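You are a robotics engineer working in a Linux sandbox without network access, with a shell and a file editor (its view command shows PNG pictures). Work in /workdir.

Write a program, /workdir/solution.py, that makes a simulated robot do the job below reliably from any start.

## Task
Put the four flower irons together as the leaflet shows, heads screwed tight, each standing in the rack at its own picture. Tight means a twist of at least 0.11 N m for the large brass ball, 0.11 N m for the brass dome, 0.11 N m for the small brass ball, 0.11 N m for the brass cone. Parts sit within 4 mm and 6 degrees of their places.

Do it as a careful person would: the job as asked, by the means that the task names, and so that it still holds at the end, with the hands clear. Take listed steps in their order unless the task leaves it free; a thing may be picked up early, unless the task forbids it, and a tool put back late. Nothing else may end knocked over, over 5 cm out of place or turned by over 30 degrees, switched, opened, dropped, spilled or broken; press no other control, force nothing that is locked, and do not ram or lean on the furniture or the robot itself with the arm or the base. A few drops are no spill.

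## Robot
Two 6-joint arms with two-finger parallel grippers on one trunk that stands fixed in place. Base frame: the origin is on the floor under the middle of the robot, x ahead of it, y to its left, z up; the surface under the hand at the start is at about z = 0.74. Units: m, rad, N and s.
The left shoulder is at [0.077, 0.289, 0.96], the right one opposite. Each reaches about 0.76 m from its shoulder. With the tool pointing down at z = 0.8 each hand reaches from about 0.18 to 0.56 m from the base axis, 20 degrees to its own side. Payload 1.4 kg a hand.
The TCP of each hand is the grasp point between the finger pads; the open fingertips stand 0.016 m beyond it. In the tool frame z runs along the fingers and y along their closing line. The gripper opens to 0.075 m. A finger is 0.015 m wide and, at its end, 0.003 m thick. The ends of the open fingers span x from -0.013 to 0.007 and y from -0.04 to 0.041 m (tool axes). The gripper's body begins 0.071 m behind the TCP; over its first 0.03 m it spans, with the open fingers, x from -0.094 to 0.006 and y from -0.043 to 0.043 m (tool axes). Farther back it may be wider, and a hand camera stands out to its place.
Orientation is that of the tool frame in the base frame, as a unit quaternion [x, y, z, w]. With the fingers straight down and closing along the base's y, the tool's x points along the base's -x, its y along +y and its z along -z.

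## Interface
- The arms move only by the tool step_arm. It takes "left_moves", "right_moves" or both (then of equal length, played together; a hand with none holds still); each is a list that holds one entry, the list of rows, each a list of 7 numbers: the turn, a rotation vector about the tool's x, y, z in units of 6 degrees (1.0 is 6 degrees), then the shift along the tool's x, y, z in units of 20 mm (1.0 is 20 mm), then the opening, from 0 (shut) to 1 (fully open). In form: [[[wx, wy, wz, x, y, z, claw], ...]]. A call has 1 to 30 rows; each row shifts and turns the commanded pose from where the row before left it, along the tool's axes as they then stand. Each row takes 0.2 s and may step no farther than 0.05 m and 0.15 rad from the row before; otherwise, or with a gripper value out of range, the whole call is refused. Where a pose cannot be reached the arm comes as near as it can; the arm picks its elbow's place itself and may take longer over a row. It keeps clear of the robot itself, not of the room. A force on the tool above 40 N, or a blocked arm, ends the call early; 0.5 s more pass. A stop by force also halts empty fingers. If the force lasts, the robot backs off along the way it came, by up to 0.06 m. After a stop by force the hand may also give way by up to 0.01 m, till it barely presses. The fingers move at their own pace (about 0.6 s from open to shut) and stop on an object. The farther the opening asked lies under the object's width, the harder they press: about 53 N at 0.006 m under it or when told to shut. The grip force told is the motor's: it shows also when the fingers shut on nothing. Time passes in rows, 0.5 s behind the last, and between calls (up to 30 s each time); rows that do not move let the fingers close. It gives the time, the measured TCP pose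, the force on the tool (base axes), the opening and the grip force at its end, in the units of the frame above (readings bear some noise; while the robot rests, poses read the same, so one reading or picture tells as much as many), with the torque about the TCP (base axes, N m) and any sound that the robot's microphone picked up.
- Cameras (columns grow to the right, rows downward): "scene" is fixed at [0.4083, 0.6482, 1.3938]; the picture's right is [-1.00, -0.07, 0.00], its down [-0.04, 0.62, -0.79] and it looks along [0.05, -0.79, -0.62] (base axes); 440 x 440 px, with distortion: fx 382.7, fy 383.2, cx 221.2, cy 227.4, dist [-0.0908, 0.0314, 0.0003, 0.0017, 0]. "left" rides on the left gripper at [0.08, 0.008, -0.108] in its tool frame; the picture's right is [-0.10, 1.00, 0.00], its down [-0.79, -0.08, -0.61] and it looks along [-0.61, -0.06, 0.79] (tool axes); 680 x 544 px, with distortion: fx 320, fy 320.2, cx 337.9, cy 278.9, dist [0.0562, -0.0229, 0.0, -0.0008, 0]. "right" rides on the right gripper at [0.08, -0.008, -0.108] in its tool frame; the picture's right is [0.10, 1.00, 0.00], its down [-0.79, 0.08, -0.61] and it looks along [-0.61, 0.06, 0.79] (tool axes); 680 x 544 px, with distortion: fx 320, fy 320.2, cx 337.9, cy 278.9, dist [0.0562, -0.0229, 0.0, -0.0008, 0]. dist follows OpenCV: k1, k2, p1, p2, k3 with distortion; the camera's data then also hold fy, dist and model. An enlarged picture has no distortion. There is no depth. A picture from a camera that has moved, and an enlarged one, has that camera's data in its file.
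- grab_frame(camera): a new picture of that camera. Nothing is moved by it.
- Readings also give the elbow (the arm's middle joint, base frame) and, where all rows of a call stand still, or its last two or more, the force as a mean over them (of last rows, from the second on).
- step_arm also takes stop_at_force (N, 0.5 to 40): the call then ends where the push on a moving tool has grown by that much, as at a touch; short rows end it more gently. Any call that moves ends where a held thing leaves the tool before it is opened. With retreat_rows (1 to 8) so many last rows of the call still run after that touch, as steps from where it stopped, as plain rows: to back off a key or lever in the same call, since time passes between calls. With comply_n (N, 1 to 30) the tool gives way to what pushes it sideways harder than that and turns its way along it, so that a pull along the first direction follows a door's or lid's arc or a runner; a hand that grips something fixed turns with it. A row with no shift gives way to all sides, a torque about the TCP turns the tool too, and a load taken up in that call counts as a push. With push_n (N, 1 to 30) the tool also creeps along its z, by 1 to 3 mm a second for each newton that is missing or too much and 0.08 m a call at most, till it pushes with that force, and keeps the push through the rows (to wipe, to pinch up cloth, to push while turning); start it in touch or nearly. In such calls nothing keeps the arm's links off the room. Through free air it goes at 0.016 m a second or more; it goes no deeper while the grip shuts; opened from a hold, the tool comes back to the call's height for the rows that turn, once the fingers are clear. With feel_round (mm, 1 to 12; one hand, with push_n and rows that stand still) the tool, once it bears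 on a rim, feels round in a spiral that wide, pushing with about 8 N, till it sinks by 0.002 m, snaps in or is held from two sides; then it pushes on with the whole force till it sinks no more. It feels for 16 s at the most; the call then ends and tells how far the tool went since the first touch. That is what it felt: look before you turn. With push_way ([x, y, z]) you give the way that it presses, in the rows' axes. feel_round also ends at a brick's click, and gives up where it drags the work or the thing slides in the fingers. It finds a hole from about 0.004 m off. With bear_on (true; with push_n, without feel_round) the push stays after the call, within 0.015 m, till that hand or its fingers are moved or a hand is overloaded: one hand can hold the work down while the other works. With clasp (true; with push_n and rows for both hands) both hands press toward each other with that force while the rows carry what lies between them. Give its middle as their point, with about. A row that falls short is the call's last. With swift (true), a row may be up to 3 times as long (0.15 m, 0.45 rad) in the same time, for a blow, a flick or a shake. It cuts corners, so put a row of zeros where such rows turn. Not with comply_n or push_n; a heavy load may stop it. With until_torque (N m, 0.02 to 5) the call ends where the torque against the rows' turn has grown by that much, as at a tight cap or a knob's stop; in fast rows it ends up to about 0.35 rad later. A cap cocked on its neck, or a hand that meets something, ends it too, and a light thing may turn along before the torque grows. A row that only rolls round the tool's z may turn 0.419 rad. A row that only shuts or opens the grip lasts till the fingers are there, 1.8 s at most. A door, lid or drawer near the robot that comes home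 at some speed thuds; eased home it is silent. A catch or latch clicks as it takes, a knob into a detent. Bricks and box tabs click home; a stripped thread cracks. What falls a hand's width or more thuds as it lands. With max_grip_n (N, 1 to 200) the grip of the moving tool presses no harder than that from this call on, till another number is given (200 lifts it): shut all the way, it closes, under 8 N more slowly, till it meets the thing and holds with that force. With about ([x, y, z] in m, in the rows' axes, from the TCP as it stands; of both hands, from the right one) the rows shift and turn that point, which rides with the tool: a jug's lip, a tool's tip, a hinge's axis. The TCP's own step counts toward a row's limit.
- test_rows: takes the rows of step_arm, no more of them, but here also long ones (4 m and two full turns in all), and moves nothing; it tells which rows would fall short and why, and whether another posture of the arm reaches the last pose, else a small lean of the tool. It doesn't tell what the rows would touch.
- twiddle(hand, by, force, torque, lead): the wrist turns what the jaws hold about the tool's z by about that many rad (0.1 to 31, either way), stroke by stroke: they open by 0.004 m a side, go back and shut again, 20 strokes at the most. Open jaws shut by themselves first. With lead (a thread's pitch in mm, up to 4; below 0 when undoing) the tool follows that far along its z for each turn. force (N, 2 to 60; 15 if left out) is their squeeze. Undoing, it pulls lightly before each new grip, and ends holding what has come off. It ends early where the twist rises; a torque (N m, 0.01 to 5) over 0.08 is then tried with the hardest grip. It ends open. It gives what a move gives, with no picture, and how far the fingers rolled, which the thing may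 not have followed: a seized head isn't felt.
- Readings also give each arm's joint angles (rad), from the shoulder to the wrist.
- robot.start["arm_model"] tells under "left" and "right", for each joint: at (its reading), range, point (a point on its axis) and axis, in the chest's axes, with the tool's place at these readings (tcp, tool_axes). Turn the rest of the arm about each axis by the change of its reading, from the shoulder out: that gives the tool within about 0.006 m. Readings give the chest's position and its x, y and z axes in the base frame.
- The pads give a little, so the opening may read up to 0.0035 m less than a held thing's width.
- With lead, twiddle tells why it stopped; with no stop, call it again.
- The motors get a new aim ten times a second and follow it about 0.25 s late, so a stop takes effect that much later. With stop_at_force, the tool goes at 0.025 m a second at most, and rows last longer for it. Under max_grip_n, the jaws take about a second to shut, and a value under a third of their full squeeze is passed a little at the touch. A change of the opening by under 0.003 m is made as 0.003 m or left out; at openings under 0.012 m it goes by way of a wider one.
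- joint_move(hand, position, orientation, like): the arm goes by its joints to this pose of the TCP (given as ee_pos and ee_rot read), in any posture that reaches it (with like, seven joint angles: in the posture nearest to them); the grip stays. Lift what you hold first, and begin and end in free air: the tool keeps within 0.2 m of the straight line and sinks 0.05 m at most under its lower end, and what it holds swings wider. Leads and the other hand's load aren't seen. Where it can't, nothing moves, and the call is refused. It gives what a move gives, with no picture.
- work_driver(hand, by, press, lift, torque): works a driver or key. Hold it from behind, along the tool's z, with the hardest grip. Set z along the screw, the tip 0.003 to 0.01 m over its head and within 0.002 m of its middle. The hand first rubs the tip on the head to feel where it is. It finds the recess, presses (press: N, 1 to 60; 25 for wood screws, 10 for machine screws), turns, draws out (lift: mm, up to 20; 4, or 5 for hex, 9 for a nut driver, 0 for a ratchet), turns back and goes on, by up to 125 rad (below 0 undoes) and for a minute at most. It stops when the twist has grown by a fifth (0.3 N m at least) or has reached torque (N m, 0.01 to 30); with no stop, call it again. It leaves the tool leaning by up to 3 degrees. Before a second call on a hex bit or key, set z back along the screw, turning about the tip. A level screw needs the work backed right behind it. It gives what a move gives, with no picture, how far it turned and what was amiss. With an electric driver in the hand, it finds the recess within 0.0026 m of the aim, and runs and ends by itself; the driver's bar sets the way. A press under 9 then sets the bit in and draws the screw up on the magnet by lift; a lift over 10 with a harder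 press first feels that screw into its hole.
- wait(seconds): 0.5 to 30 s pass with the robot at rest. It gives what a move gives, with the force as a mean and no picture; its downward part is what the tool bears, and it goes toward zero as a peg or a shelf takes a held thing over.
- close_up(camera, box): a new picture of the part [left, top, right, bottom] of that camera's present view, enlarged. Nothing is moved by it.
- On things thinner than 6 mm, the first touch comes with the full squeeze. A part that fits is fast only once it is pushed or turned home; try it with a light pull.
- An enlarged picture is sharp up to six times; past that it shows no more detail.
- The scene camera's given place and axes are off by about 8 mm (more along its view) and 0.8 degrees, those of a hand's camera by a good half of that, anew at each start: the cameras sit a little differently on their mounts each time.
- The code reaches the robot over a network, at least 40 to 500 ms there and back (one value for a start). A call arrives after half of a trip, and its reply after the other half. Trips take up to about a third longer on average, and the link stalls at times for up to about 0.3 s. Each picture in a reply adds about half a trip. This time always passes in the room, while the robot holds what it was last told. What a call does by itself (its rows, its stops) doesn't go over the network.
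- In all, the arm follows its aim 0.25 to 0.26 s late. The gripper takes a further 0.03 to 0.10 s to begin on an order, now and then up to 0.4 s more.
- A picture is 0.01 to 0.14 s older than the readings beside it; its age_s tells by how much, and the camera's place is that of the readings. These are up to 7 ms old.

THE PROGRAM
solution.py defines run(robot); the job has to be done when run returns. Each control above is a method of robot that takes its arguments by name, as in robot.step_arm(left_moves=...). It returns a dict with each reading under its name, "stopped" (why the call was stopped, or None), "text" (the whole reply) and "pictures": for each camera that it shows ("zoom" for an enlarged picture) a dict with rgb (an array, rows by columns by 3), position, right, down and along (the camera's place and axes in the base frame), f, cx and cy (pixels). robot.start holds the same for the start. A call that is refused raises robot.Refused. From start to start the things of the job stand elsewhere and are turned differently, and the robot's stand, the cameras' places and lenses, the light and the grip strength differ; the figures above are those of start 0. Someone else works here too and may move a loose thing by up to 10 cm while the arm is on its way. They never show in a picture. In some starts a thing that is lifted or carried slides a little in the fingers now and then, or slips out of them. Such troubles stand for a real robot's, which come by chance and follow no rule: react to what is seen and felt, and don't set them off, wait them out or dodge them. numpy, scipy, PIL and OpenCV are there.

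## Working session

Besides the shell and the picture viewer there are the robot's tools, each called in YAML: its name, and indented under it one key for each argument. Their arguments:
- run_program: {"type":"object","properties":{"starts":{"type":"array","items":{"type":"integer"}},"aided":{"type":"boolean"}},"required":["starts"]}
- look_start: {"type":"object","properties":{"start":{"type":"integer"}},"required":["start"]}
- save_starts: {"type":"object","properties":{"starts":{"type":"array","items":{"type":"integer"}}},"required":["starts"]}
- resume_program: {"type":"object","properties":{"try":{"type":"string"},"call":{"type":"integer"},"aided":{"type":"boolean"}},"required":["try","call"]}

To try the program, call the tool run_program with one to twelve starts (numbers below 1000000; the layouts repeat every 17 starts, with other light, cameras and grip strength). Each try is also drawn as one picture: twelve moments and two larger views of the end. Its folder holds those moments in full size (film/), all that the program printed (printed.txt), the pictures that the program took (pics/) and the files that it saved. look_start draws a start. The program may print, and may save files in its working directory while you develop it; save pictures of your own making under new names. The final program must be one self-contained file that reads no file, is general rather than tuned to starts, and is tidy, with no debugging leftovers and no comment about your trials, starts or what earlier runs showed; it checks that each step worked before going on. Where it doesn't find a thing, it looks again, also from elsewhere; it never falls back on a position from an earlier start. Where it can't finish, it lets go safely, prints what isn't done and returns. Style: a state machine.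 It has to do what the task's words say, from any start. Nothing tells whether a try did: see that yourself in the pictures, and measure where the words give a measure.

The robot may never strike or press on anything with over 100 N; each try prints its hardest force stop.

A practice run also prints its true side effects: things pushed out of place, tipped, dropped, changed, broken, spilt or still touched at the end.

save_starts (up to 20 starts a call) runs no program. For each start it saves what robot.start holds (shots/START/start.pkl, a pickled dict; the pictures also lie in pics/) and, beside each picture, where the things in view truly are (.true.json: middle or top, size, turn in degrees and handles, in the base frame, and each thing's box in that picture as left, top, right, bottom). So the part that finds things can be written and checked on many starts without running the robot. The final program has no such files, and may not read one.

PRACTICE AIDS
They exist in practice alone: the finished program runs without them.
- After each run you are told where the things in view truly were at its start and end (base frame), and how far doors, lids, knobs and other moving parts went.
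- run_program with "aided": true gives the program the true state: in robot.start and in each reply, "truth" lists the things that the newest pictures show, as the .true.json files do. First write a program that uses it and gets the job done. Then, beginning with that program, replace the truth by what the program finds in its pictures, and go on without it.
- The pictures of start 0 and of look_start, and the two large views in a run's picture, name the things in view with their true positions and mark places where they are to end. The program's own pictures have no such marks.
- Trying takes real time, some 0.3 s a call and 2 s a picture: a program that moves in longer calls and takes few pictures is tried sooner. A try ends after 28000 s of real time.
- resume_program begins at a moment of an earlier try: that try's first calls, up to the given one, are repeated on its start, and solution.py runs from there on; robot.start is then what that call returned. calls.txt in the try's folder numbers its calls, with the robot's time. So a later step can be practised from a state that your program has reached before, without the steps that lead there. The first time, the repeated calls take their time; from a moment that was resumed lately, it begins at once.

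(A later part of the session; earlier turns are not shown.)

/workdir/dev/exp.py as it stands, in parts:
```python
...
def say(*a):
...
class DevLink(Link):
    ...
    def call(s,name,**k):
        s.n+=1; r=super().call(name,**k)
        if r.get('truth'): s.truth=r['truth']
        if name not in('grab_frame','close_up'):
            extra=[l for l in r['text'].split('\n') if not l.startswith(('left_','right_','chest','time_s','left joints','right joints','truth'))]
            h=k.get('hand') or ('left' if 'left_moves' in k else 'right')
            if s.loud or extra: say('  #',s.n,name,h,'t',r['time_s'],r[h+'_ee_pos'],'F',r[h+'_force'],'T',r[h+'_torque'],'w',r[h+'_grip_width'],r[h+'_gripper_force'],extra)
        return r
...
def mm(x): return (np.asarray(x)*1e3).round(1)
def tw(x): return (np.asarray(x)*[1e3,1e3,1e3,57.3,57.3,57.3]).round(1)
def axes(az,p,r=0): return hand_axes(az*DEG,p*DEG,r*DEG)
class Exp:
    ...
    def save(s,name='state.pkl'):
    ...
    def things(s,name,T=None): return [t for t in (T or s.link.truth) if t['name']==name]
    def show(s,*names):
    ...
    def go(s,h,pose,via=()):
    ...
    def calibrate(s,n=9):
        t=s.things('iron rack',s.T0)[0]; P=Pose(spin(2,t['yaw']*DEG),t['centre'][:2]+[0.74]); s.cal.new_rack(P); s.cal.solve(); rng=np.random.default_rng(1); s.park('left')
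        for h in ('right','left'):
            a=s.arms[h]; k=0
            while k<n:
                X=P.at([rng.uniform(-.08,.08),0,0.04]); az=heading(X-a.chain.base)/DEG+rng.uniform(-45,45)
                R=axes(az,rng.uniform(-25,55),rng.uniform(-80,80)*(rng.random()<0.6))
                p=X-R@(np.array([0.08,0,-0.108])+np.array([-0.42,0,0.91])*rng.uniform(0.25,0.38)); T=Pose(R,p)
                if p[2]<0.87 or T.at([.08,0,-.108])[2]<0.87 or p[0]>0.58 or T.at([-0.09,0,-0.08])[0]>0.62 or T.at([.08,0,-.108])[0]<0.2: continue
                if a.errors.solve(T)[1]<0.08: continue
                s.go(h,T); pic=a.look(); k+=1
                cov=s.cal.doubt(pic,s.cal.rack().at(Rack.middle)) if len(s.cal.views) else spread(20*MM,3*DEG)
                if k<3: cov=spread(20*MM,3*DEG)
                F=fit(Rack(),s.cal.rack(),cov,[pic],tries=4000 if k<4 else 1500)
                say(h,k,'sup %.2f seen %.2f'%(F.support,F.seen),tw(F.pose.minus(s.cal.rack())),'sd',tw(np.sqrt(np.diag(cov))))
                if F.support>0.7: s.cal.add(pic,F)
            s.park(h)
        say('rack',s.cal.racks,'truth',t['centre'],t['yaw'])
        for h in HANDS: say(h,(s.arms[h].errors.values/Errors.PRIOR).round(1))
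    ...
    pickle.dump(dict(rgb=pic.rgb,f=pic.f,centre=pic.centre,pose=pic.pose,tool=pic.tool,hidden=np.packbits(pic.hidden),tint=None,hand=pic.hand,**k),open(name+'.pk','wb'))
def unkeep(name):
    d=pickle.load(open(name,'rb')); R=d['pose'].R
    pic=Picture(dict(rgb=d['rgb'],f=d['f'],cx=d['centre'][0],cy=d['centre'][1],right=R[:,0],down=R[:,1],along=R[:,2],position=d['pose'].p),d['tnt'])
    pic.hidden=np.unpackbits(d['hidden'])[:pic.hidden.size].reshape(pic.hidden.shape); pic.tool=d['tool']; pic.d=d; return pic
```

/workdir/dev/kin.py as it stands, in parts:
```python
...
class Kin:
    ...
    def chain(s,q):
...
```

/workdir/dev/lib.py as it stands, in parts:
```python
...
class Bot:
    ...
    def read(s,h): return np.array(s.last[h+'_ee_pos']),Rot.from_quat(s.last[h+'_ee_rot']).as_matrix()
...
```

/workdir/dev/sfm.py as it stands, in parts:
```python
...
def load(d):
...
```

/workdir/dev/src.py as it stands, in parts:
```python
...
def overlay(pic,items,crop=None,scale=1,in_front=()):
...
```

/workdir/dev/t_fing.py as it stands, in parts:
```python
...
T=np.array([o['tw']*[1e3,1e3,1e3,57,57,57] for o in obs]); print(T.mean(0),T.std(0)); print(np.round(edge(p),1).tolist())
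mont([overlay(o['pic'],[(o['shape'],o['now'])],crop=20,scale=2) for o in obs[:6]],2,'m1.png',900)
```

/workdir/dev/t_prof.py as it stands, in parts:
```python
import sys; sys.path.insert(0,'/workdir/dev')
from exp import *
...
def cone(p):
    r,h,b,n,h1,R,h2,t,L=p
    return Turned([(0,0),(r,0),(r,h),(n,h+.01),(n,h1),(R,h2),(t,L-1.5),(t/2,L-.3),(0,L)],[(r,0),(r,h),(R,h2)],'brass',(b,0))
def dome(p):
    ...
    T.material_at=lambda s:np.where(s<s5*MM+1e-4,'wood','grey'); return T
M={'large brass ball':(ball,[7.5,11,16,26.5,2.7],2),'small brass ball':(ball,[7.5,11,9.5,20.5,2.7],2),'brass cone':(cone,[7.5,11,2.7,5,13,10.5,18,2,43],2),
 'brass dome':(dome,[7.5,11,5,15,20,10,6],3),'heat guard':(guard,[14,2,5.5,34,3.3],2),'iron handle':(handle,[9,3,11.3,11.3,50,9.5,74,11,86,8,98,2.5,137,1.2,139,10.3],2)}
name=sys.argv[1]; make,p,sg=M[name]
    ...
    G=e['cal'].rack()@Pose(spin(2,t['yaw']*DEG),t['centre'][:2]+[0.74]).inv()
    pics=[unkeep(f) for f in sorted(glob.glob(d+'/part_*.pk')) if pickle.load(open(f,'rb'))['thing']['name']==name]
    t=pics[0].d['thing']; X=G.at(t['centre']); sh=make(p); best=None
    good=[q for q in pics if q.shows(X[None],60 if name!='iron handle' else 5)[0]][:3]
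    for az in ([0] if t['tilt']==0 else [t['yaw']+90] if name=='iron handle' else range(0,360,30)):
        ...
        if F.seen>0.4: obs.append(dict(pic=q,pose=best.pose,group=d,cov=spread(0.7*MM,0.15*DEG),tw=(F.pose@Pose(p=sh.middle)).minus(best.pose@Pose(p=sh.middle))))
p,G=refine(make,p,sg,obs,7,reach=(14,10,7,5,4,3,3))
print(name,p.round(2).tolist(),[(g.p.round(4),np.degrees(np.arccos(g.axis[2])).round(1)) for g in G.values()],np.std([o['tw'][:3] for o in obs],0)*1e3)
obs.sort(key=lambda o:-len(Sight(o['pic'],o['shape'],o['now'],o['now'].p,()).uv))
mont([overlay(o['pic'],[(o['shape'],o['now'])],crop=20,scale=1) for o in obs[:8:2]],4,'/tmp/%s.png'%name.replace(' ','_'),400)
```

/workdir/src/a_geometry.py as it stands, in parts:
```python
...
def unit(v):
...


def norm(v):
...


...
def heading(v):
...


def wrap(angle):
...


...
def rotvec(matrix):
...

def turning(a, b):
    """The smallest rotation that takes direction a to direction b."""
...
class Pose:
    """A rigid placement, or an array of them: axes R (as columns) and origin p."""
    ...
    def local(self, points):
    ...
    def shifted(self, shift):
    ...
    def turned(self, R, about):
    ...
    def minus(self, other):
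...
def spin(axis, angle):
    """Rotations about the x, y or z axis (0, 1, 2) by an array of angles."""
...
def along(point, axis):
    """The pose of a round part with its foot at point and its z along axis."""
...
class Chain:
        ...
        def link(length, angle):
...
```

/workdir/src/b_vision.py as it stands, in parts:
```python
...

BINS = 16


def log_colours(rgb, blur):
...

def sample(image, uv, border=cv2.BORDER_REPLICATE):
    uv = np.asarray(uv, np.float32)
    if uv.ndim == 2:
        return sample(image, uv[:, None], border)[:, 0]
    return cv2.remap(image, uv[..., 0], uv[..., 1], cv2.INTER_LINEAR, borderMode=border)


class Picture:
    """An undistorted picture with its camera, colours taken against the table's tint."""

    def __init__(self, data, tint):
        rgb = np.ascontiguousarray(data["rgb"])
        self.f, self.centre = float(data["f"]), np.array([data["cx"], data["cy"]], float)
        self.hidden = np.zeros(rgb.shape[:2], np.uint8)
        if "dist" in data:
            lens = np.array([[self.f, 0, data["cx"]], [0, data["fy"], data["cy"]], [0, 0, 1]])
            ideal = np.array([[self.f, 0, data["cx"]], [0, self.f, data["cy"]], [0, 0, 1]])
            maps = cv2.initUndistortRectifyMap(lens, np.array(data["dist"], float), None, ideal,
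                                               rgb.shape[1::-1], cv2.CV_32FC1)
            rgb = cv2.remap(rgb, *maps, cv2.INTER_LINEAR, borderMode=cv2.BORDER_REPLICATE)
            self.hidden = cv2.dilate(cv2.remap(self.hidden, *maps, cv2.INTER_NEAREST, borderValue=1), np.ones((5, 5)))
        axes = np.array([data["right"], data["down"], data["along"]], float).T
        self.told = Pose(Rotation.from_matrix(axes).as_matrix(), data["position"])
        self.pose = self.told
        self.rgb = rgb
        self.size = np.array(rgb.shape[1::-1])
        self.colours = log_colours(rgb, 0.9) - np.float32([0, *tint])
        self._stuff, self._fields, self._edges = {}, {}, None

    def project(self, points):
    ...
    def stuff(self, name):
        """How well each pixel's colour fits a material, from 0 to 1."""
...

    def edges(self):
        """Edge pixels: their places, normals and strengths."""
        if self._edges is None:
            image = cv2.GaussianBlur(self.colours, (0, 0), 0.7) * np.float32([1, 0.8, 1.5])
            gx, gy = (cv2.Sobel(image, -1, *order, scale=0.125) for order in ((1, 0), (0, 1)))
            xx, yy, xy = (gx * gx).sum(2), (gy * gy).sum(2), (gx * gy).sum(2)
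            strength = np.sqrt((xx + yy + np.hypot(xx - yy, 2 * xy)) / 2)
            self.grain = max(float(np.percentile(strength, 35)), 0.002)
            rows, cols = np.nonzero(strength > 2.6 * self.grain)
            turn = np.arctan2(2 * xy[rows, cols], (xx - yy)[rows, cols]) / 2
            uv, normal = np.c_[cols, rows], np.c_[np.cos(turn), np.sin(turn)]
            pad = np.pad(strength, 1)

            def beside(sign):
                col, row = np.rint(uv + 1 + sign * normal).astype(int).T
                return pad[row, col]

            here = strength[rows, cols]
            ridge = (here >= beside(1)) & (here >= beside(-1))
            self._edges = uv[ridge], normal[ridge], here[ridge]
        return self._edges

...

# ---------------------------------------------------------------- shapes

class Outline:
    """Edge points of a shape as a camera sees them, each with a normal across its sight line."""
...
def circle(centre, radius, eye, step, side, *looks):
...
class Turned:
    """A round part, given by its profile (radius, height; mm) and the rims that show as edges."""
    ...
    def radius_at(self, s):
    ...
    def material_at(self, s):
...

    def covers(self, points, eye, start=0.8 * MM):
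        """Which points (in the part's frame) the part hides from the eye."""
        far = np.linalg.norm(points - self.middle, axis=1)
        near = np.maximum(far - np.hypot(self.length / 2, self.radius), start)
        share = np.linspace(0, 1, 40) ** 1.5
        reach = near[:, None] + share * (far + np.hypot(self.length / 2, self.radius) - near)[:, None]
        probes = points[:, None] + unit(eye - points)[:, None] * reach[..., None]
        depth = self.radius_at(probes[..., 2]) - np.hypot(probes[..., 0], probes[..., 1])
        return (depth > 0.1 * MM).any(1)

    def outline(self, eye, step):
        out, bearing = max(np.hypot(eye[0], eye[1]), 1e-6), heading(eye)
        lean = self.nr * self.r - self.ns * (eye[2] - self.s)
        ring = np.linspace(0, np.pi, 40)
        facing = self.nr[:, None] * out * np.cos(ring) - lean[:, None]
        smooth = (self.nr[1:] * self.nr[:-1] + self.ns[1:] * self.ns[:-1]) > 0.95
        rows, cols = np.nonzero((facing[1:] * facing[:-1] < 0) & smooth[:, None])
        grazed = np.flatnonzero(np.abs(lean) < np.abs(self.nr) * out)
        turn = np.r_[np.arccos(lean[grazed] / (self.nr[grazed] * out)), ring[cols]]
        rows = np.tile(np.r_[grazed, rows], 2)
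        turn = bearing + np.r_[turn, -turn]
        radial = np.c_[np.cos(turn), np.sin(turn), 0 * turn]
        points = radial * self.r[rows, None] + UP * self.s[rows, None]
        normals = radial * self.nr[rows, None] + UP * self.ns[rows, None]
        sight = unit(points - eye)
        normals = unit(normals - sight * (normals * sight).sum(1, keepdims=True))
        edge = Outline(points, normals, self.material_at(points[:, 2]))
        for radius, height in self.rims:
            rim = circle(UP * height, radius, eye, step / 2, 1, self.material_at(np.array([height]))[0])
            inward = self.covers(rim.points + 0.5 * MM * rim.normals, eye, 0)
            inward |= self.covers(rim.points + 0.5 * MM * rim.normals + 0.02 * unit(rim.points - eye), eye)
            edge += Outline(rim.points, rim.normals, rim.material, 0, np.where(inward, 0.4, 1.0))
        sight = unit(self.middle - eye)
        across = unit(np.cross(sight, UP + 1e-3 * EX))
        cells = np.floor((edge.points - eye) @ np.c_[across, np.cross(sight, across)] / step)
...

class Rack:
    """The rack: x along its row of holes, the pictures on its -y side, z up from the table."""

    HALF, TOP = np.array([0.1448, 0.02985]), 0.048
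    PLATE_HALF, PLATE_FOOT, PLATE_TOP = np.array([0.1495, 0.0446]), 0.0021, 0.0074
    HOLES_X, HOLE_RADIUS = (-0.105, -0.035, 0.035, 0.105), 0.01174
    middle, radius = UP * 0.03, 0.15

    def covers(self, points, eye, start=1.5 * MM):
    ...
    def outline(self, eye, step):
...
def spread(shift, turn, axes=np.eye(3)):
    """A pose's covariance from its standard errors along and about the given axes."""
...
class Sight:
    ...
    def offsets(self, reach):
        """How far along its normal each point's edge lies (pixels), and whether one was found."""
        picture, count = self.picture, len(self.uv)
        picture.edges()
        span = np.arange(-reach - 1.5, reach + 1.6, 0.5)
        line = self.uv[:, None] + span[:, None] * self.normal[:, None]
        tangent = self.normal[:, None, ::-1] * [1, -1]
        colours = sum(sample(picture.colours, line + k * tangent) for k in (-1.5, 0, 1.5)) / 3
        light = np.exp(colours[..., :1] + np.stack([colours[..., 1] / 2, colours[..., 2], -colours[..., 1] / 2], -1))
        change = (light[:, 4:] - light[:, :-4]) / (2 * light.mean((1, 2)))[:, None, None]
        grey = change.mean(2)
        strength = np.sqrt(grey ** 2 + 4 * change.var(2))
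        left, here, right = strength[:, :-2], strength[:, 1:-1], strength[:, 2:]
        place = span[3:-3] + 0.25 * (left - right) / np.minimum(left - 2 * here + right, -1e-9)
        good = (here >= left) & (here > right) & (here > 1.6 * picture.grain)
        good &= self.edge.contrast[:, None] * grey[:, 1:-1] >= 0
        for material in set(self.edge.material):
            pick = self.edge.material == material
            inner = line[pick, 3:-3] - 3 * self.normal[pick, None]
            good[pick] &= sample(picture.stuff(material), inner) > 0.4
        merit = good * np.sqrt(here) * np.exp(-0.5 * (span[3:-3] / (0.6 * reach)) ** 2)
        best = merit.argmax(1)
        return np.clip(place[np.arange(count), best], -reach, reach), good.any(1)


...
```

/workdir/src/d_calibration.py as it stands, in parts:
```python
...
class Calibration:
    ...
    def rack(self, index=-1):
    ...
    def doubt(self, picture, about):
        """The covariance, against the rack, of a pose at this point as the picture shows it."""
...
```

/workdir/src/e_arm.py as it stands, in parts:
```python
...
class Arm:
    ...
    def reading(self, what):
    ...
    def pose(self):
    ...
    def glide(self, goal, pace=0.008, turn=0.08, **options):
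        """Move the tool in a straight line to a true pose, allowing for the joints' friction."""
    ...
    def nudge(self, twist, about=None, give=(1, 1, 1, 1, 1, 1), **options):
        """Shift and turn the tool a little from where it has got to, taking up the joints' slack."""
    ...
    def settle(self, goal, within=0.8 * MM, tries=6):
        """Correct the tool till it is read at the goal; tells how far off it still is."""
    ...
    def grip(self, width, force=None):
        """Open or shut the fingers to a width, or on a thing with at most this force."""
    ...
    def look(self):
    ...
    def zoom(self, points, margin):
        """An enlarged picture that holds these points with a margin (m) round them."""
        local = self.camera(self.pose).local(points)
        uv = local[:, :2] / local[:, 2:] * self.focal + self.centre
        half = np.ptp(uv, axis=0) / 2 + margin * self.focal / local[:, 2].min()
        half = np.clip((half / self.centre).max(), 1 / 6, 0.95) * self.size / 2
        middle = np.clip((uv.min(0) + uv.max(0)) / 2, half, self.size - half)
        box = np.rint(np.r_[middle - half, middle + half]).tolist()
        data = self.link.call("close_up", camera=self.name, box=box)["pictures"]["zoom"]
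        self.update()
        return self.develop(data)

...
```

```bash
cd /workdir && python3 - <<'EOF'
s=open('src/b_vision.py').read()
def swap(a,b,new):
    global s
    i=s.index(a); j=s.index(b,i); s=s[:i]+new+s[j:]
s=s.replace('''        self._stuff, self._fields, self._edges = {}, {}, None
''','''        balance = np.exp([-tint[0] / 2, -tint[1], tint[0] / 2])[:, None]
        mix = np.float32(balance * [[1, 1, -0.5], [1, 0, 1], [1, -1, -0.5]])
        signal = cv2.GaussianBlur(rgb.astype(np.float32), (0, 0), 0.9) @ mix
        grain = 2.1 * np.percentile(np.abs(signal[::3, 2::3] - signal[::3, :-2:3]) / 2, 35, axis=(0, 1))
        self.signal = signal / np.maximum(grain, [0.5, 0.2, 0.15]).astype(np.float32)
        self._stuff, self._fields, self._edges = {}, {}, None
''')
swap('    def edges(self):','# ---------------------------------------------------------------- shapes','''    def bounds(self, material, uv, normal):
        """Which of these edge points could bound the material, their normals pointing out of it."""
        inner = sample(self.stuff(material), uv - 3 * normal)
        outer = sample(self.stuff(material), uv + 3 * normal) if material == "brass" else 0
        return inner - outer > 0.35

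    def edges(self):
        """Edge pixels and their normals."""
        if self._edges is None:
            gx, gy = (cv2.Sobel(self.signal, -1, *order, scale=0.125) for order in ((1, 0), (0, 1)))
            xx, yy, xy = ((a * b) @ np.ones(3, np.float32) for a, b in ((gx, gx), (gy, gy), (gx, gy)))
            strength = np.sqrt((xx + yy + np.hypot(xx - yy, 2 * xy)) / 2)
            rows, cols = np.nonzero((strength > EDGE) & (self.hidden == 0))
            turn = np.arctan2(2 * xy[rows, cols], (xx - yy)[rows, cols]) / 2
            uv, normal = np.c_[cols, rows], np.c_[np.cos(turn), np.sin(turn)]
            here = strength[rows, cols]
            ridge = (here >= sample(strength, uv + normal)) & (here >= sample(strength, uv - normal))
            self._edges = uv[ridge], normal[ridge]
        return self._edges

    def field(self, material):
        """For each direction of the outward normal, the distance to a material's nearest edge."""
        if material not in self._fields:
            uv, normal = self.edges()
            uv, normal = np.r_[uv, uv], np.r_[normal, -normal]
            keep = self.bounds(material, uv, normal)
            uv, turn = uv[keep], np.arctan2(normal[keep, 1], normal[keep, 0])
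            layers = []
            for k in range(BINS):
                free = np.ones(self.hidden.shape, np.uint8)
                col, row = uv[np.abs(wrap(turn - 2 * np.pi * k / BINS)) < 20 * DEG].T
                free[row, col] = 0
                layers.append(np.minimum(cv2.distanceTransform(free, cv2.DIST_L2, 3), 250).astype(np.uint8))
            self._fields[material] = np.array(layers)
        return self._fields[material]


''')
s=s.replace('BINS = 16\n','BINS = 16\nEDGE = 4.2\n')
swap('def sample(','class Picture','''def sample(image, uv):
    """An image's values at an array of pixel places."""
    places = np.float32(uv).reshape(-1, 2)
    padded = np.r_[places, np.zeros((512 - len(places) % 512, 2), np.float32)].reshape(-1, 512, 2)
    values = cv2.remap(image, padded, None, cv2.INTER_LINEAR, borderMode=cv2.BORDER_REPLICATE)
    return values.reshape(-1, *image.shape[2:])[:len(places)].reshape(np.shape(uv)[:-1] + image.shape[2:])


''')
swap('    def covers(self, points, eye, start=0.8 * MM):','    def outline(self, eye, step):\n        out, bearing','''    def covers(self, points, eye, start=0.8 * MM):
        """Which points (in the part's frame) the part hides from the eye."""
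        way = unit(eye - points)
        level = np.maximum((way[:, :2] ** 2).sum(1), 1e-9)
        nearest = -(points[:, :2] * way[:, :2]).sum(1) / level
        half = np.sqrt(np.maximum(nearest ** 2 - ((points[:, :2] ** 2).sum(1) - self.radius ** 2) / level, 0))
        ends = np.sort((np.array([[0], [self.length]]) - points[:, 2]) / (way[:, 2] + 1e-9), axis=0)
        enter = np.maximum(np.maximum(nearest - half, ends[0]), start)
        leave = np.minimum(np.minimum(nearest + half, ends[1]), np.linalg.norm(eye - points, axis=1))
        reach = enter[:, None] + np.linspace(0.01, 0.99, 32) * (leave - enter)[:, None]
        probes = points[:, None] + way[:, None] * reach[..., None]
        depth = self.radius_at(probes[..., 2]) - np.hypot(probes[..., 0], probes[..., 1])
        return (leave > enter) & (depth > 0.1 * MM).any(1)

''')
swap('        edge = Outline(points, normals, self.material_at(points[:, 2]))','class Rack','''        edge = Outline(points, normals, "")
        for radius, height in self.rims:
            edge += circle(UP * height, radius, eye, step / 2, 1, "")
        sight = unit(self.middle - eye)
        across = unit(np.cross(sight, UP + 1e-3 * EX))
        cells = np.floor((edge.points - eye) @ np.c_[across, np.cross(sight, across)] / step)
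        edge = edge[np.unique(np.c_[cells, np.round(edge.normals)] @ [1e6, 1e2, 9, 3, 1], return_index=True)[1]]
        edge = edge[~self.covers(edge.points, eye)]
        if self.bore and (eye[2] - self.bore[1] * MM) * (self.bore[1] * MM - self.middle[2]) > 0:
            edge += circle(UP * self.bore[1] * MM, self.bore[0] * MM, eye, step, -1, "")
        inner = self.covers(edge.points + 0.7 * MM * edge.normals, eye, -1)
        material = self.material_at(edge.points[:, 2])
        return Outline(edge.points, edge.normals, np.where(inner & (material == "brass"), "warm", material), 0,
                       np.where(inner & (material != "grey"), 0.3, 1.0))


''')
swap('        picture.edges()\n','        merit = good','''        span = np.arange(-reach - 1.5, reach + 1.6, 0.5)
        line = self.uv[:, None] + span[:, None] * self.normal[:, None]
        tangent = self.normal[:, None, ::-1] * [1, -1]
        signal = sum(sample(picture.signal, line + k * tangent) for k in (-1.5, 0, 1.5)) / 3
        change = (signal[:, 4:] - signal[:, :-4]) / 2
        strength = np.linalg.norm(change, axis=2)
        left, here, right = strength[:, :-2], strength[:, 1:-1], strength[:, 2:]
        place = span[3:-3] + 0.25 * (left - right) / np.minimum(left - 2 * here + right, -1e-9)
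        good = (here >= left) & (here > right) & (here > 0.7 * EDGE)
        good &= self.edge.contrast[:, None] * change[:, 1:-1, 0] >= 0
        for material in set(self.edge.material):
            pick = self.edge.material == material
            good[pick] &= picture.bounds(material, line[pick, 3:-3], self.normal[pick, None])
''')
open('src/b_vision.py','w').write(s)
s=open('dev/exp.py').read()
s=s.replace('''def unkeep(name):
    d=pickle.load(open(name,'rb')); R=d['pose'].R
''','''def unkeep(name,fmax=1e9):
    d=pickle.load(open(name,'rb')); R=d['pose'].R; hid=np.unpackbits(d['hidden'])[:d['rgb'][...,0].size].reshape(d['rgb'].shape[:2])
    if d['f']>fmax:
        k=0.5; d['rgb']=cv2.resize(d['rgb'],None,fx=k,fy=k,interpolation=cv2.INTER_AREA); d['f']*=k; d['centre']=(d['centre']+0.5)*k-0.5; hid=cv2.resize(hid,d['rgb'].shape[1::-1])
''').replace("pic.hidden=np.unpackbits(d['hidden'])[:pic.hidden.size].reshape(pic.hidden.shape)","pic.hidden=hid")
open('dev/exp.py','w').write(s)
s=open('dev/t_prof.py').read()
s=s.replace("unkeep(f)","unkeep(f,1100)").replace("reach=(14,10,7,5,4,3,3)","reach=(8,6,5,4,3,3,3)").replace("else 5)[0]]","else 5)[0]]").replace("60 if name","30 if name").replace("crop=20,scale=1","crop=20,scale=2")
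s=s.replace('''    r,h,b,n,h1,R,h2,t,L=p
    return Turned([(0,0),(r,0),(r,h),(n,h+.01),(n,h1),(R,h2),(t,L-1.5),(t/2,L-.3),(0,L)],[(r,0),(r,h),(R,h2)],'brass',(b,0))''','''    r,h,b,n,R1,h1,R,h2,t,ht,L=p
    return Turned([(0,0),(r,0),(r,h),(n,h+.01),(R1,h1),(R,h2),(t,ht),(t/2,L-.4),(0,L)],[(r,0),(r,h),(R1,h1)],'brass',(b,0))''').replace("[7.5,11,2.7,5,13,10.5,18,2,43]","[7.6,10.8,3.2,4,10,14.5,10.5,17.5,2.5,41,43]").replace("[7.5,11,16,26.5,2.7]","[7.6,10.8,16,26.3,3.2]").replace("[7.5,11,9.5,20.5,2.7]","[7.6,10.8,9.3,19.9,3.2]")
s=s.replace("[7.5,11,5,15,20,10,6],3","[7.6,10.8,5,15.1,19,10,5],[1,.001,.001,1,3,3,3]")
open('dev/t_prof.py','w').write(s)
EOF
export OMP_NUM_THREADS=1; (for n in "large brass ball" "small brass ball" "brass cone"; do python3 dev/t_prof.py "$n" | grep -v '^[0-5] '; done > /tmp/a 2>&1 &  for n in "brass dome" "heat guard" "iron handle"; do python3 dev/t_prof.py "$n"| grep -v '^[0-5] '; done > /tmp/b 2>&1; wait); cat /tmp/a /tmp/b | cut -c1-330; python3 -c "
import cv2,numpy as np
cv2.imwrite('m1.png',np.vstack([cv2.imread('/tmp/%s.png'%n) for n in ('large_brass_ball','small_brass_ball','brass_cone','brass_dome')]))"
```

```text
runs/009_start5 0.4557446808510638 [ 0.0015 -0.0006  0.0004] 74.09628324791699 73
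runs/009_start2 0.577447637603507 [-0.0005 -0.0013  0.0005] 72.06521256599434 72
6 sup 0.88 [7.74, 11.04, 15.85, 26.57, 3.28]
sd [0.02, 0.03, 0.03, 0.04, 0.26]
large brass ball [7.74, 11.04, 15.85, 26.57, 3.28] [(array([ 0.3793, -0.0862,  0.7473]), np.float64(72.1)), (array([0.3708, 0.014 , 0.7484]), np.float64(73.4))] [0.4601 0.6285 0.2385]
runs/009_start5 0.48702646600934096 [0.0015 0.0005 0.0005] 86.3150497265791 86
runs/009_start2 0.5072115384615384 [-0.0002 -0.0013  0.0011] 85.81577753992507 85
6 sup 0.87 [7.73, 11.0, 9.33, 19.87, 3.29]
sd [0.02, 0.03, 0.03, 0.06, 0.06]
small brass ball [7.73, 11.0, 9.33, 19.87, 3.29] [(array([ 0.3675, -0.228 ,  0.749 ]), np.float64(84.3)), (array([ 0.4001, -0.1795,  0.757 ]), np.float64(86.2))] [0.5157 0.5017 0.3536]
runs/009_start5 0.5937884378843787 [0.0013 0.0004 0.0014] 110.3214645476762 110
runs/009_start2 0.6072565245066837 [-0.0014 -0.0004  0.0001] 110.11678092205777 110
6 sup 0.85 [7.74, 10.97, 3.27, 3.93, 10.41, 14.98, 10.35, 19.08, 2.5, 40.86, 42.41]
sd [0.02, 0.05, 0.04, 0.18, 0.03, 0.04, 0.05, 0.14, 0.04, 0.13, 0.11]
brass cone [7.74, 10.97, 3.27, 3.93, 10.41, 14.98, 10.35, 19.08, 2.5, 40.86, 42.41] [(array([0.4269, 0.0063, 0.7575]), np.float64(110.4)), (array([ 0.6101, -0.2035,  0.7561]), np.float64(110.1))] [0.4891 0.4147 0.5192]
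runs/009_start5 0.5954198473282443 [ 0.0011 -0.0009 -0.0003] 0.6832416479290936 0
runs/009_start2 0.6505507955936352 [ 0.0024 -0.0034 -0.0014] 0.474435597500261 0
6 sup 0.83 [7.74, 10.8, 5.0, 14.99, 18.64, 10.33, 4.94]
sd [0.03, 0.0, 0.0, 0.03, 0.08, 0.11, 0.14]
brass dome [7.74, 10.8, 5.0, 14.99, 18.64, 10.33, 4.94] [(array([ 0.528 , -0.4372,  0.7405]), np.float64(0.4)), (array([ 0.2994, -0.0896,  0.7414]), np.float64(0.4))] [0.422  0.5254 0.4039]
runs/009_start5 0.5596330275229358 [ 0.0019 -0.0001  0.0001] 0.2609680212802078 0
runs/009_start2 0.5178907721280602 [-0.0008 -0.0014  0.0011] 0.25858495999690095 0
6 sup 0.95 [14.14, 1.73, 6.06, 33.81, 3.56]
sd [0.01, 0.04, 0.01, 0.04, 0.01]
heat guard [14.14, 1.73, 6.06, 33.81, 3.56] [(array([ 0.3717, -0.0396,  0.7391]), np.float64(0.4)), (array([ 0.3084, -0.1453,  0.7389]), np.float64(0.3))] [0.7595 0.5475 0.2981]
runs/009_start5 0.7029198207940677 [ 0.0006 -0.0009  0.0002] 90.1366066962358 90
runs/009_start2 0.6342937456078707 [-0.0018 -0.0027 -0.0002] 89.77573160777057 90
6 sup 0.81 [8.74, 3.11, 11.33, 11.41, 49.69, 9.81, 66.16, 11.4, 82.63, 7.32, 99.01, 2.65, 137.7, 1.46, 138.98, 11.31]
sd [0.07, 0.11, 0.03, 0.03, 0.34, 0.02, 0.23, 0.04, 0.45, 0.13, 0.16, 0.02, 0.2, 0.05, 0.21, 0.04]
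iron handle [8.74, 3.11, 11.33, 11.41, 49.69, 9.81, 66.16, 11.4, 82.63, 7.32, 99.01, 2.65, 137.7, 1.46, 138.98, 11.31] [(array([0.355 , 0.0653, 0.7574]), np.float64(90.1)), (array([0.3063, 0.1058, 0.7583]), np.float64(90.7))] [0.6357 0.5093 0.5472]
```

View /workdir/m1.png

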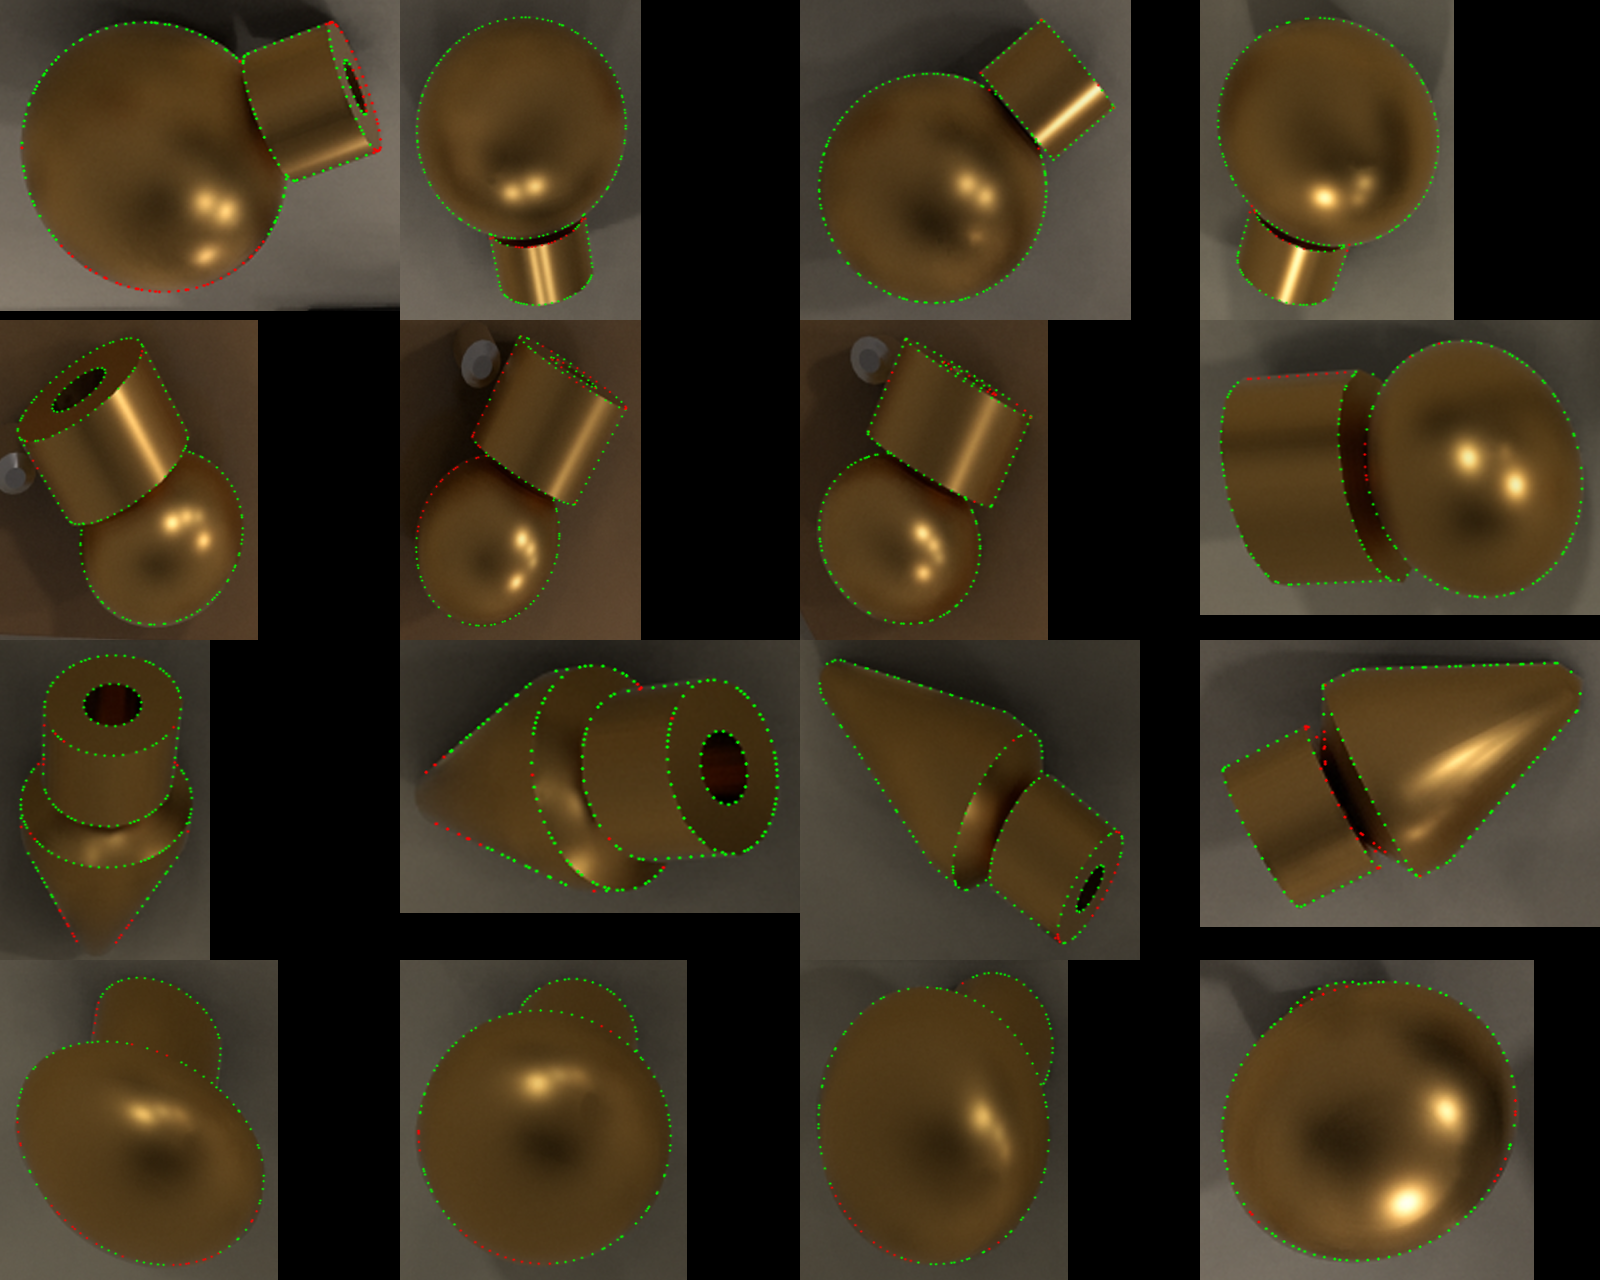

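```bash
cd /workdir && cat > src/c_parts.py <<'EOF'


# ---------------------------------------------------------------- the parts

class Handle(Turned):
    """A wooden handle with its steel shaft."""

    SHOULDER = 0.099

    def material_at(self, s):
        return np.where(s < self.SHOULDER + 0.1 * MM, "wood", "grey")


def brass_head(top, rims=()):
    return Turned([(0, 0), (7.74, 0), (7.74, 11)] + top, [(7.74, 0), (7.74, 11), *rims], "brass", (3.28, 0))


HANDLE = Handle([(0, 0), (8.75, 0), (11.35, 3.1), (11.4, 49.7), (9.8, 66.2), (11.4, 82.6), (11.3, 95), (8, 99),
                 (2.6, 99.01), (2.6, 137.4), (1.3, 139), (0, 139.01)], [(8.75, 0), (8, 99), (1.3, 139)], "wood")
GUARD = Turned([(0, 0), (14.1, 0), (14.1, 1.75), (6.05, 1.76), (6.05, 33.9), (0, 33.91)],
               [(14.1, 0), (14.1, 1.75), (6.05, 33.9)], "grey", (3.56, 33.9))
LARGE_BALL = brass_head(arc(26.57, 15.85, 15.85, 11, 180))
DOME = brass_head([(5, 11.01)] + arc(18.64, 15, 4.94, 20, 86) + arc(18.64, 15, 10.33, 90, 180))
SMALL_BALL = brass_head(arc(19.87, 9.33, 9.33, 18.2, 180))
CONE = brass_head([(3.9, 11.01), (10.4, 15), (10.35, 19.1), (2.5, 40.9), (1.25, 42), (0, 42.4)], [(10.4, 15)])
EOF
python3 - <<'EOF'
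s=open('/workdir/src/e_arm.py').read()
s=s.replace("np.clip((half / self.centre).max(), 1 / 6, 0.95)","np.clip((half / self.centre).max(), max(1 / 6, 0.2 * MM * self.focal / local[:, 2].min()), 0.95)")
open('/workdir/src/e_arm.py','w').write(s)
EOF
cat >> dev/exp.py <<'EOF'
SH={'iron handle':HANDLE,'heat guard':GUARD,'large brass ball':LARGE_BALL,'brass dome':DOME,'small brass ball':SMALL_BALL,'brass cone':CONE}
def gauge(e):
    t=e.things('iron rack',e.T0)[0]; return e.cal.rack()@Pose(spin(2,t['yaw']*DEG),t['centre'][:2]+[0.74]).inv()
NOV=[0]
def seefit(a,shape,guess,cov,pic=None,front=(),tag='',pts=None):
    pic=pic or a.zoom(guess.at([[0,0,0],[0,0,shape.length]]) if pts is None else pts,0.03)
    F=fit(shape,guess,cov,[pic],front); NOV[0]+=1
    cv2.imwrite('ov_%02d_%s.png'%(NOV[0],tag),overlay(pic,[(shape,F.pose)],in_front=front))
    say('  fit',NOV[0],tag,'sup %.2f seen %.2f'%(F.support,F.seen),tw(F.pose.minus(guess)),'sd',tw(np.sqrt(np.diag(np.linalg.inv(F.information+np.linalg.inv(cov))))))
    return F,pic
def grasp(part,s,depth,R): return Pose(R,part.at([0,0,s])-R@[0,0,depth])
def put_handle(e,t,hole,tilt=-28):
    a=e.arms['left']; G=gauge(e); hd=t['yaw']+90; ax=G.R@spin(2,hd*DEG)@EX
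    P=along(G.at(t['centre'])-ax*0.0695,ax); T=grasp(P,0.086,0.009,axes(heading(ax)/DEG,tilt)); a.grip(0.042)
    e.go('left',T.shifted(UP*0.03-0.01*ax),via=[Pose(axes(hd,0),T.p+[-.02,0,.12])])
    F,_=seefit(a,HANDLE,P,spread([3*MM,3*MM,1*MM],[0.3*DEG,0.3*DEG,2*DEG]),tag='lying'); P=F.pose
    T=grasp(P,0.086,0.0105,axes(heading(P.axis)/DEG,tilt)); a.glide(T); say('at grasp',tw(a.pose.minus(T))); say('settled',mm(a.settle(T)))
    a.grip(0,40); held=a.pose.inv()@P; say('width',a.width,a.reading('gripper_force'))
    a.glide(a.pose.shifted(UP*0.03-0.01*ax))
    H=e.cal.rack().at([Rack.HOLES_X[hole],0,Rack.TOP]); az=heading(H-a.chain.base)
    def tool_for(held,foot):
        R=axes(az/DEG,90+tilt); R=turning(R@held.axis,UP)@R; return Pose(R,foot-R@held.p)
    e.go('left',tool_for(held,H+UP*0.02),via=[Pose(axes(hd,10),T.p+[-.02,0,.13]),tool_for(held,H+UP*0.07-0.04*EX)])
    pic=a.look(); F,_=seefit(a,HANDLE,a.pose@held,spread(1.5*MM,1.5*DEG),pic=pic,tag='held'); held=a.pose.inv()@F.pose; say('held',mm(held.p),held.axis)
    a.glide(tool_for(held,H+UP*0.005),pace=0.004)
    for i in range(4):
        pic=a.look(); F,_=seefit(a,HANDLE,a.pose@held,spread(0.5*MM,0.5*DEG),pic=pic,tag='held')
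        R,_=seefit(a,Rack(),e.cal.rack(),e.cal.doubt(pic,e.cal.rack().at(Rack.middle)),pic=pic,tag='rack',front=[(HANDLE,F.pose)])
        miss=np.r_[R.pose.at([Rack.HOLES_X[hole],0,Rack.TOP+0.004])-F.pose.p,rotvec(turning(F.pose.axis,UP))]; say('miss',tw(miss))
        if norm(miss[:2])<0.0008: break
        a.nudge(miss,F.pose.p)
    e.link.loud=True; T=a.pose
    for dz in (10,20,30,38,44,50):
        st=a.glide(T.shifted(-UP*dz*MM),pace=0.004); say(dz,st,tw(a.pose.minus(T)),'foot',mm((a.pose@held).p-H))
    a.grip(0.045); a.glide(a.pose.shifted(-0.04*a.pose.axis)); pic=a.look(); e.show('handle','rack'); e.link.loud=False
    return H
EOF
cat > solution.py <<'EOF'
import sys; sys.path.insert(0,'/workdir/dev')
from exp import *
def run(robot):
    e=Exp(robot,'/workdir/runs/009_start5/state.pkl'); a=e.arms['left']
    hs=sorted(e.things('iron handle',e.T0),key=lambda t:-t['centre'][1])
    H=put_handle(e,hs[0],1)
    e.H=H; e.save()
    P=along(H-UP*0.04,UP); az=heading(H-a.chain.base)/DEG
    T=grasp(P,0.088,0.004,axes(az,55)); e.link.loud=True
    a.glide(T); a.settle(T); a.grip(0,30); a.look(); e.show('handle')
    T=a.pose
    for d in (8,16,30):
        a.glide(T.turned(spin(2,d*DEG),H)); a.look(); e.show('handle','rack')
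    a.grip(0.045)
EOF
sed -n 36,42p runs/009_start5/calls.txt | cut -c1-150
```

```text
36 51.3 s grab_frame
37 53.5 s step_arm
38 53.6 s grab_frame
39 57.1 s step_arm
40 59.2 s step_arm
41 60.4 s step_arm
42 60.5 s grab_frame
```

resume_program:
  try: "009_start5"
  call: 39
  aided: true

```text
start 5: the program ran to its end; ended at 97 s after 35 calls; force stops 0; side effects: none; picture: runs/010_start5/film.png
truly, at the start (base frame, m): iron rack middle [0.546, 0.019, 0.764], turned -96.0 degrees; iron handle middle [0.379, 0.261, 0.757], turned -90.0 degrees; heat guard middle [0.322, -0.009, 0.757], turned -101.0 degrees; iron handle middle [0.379, 0.206, 0.757], turned -90.0 degrees; heat guard middle [0.306, -0.152, 0.757], turned -71.0 degrees; iron handle middle [0.379, 0.154, 0.757], turned -90.0 degrees; heat guard middle [0.328, -0.265, 0.757], turned 95.0 degrees; iron handle middle [0.379, 0.099, 0.757], turned -90.0 degrees; heat guard middle [0.264, -0.038, 0.757], turned 162.0 degrees; large brass ball middle [0.393, 0.008, 0.754], turned -175.0 degrees; brass dome middle [0.299, -0.096, 0.755], turned 32.0 degrees; small brass ball middle [0.41, -0.18, 0.757], turned -146.0 degrees; brass cone middle [0.586, -0.216, 0.749], turned 179.0 degrees; handle rest middle [0.358, 0.18, 0.745], turned -90.0 degrees; peg board middle [0.409, -0.163, 0.748], turned -94.0 degrees; stem sleeve middle [0.314, 0.4, 0.759], turned -90.0 degrees
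truly, at the end (base frame, m): iron rack middle [0.546, 0.019, 0.764], turned -96.0 degrees; iron handle middle [0.549, 0.054, 0.822], turned -78.0 degrees; heat guard middle [0.322, -0.009, 0.757], turned -101.0 degrees; iron handle middle [0.379, 0.206, 0.757], turned -90.0 degrees; heat guard middle [0.306, -0.152, 0.757], turned -71.0 degrees; iron handle middle [0.379, 0.154, 0.757], turned -90.0 degrees; heat guard middle [0.328, -0.265, 0.757], turned 95.0 degrees; iron handle middle [0.379, 0.099, 0.757], turned -90.0 degrees; heat guard middle [0.264, -0.038, 0.757], turned 162.0 degrees; large brass ball middle [0.393, 0.008, 0.754], turned -175.0 degrees; brass dome middle [0.299, -0.096, 0.755], turned 32.0 degrees; small brass ball middle [0.41, -0.18, 0.757], turned -146.0 degrees; brass cone middle [0.586, -0.216, 0.749], turned 179.0 degrees; leaflet middle [0.782, 0.012, 0.873], turned -83.0 degrees; handle rest middle [0.358, 0.18, 0.745], turned -90.0 degrees; peg board middle [0.409, -0.163, 0.748], turned -94.0 degrees
```

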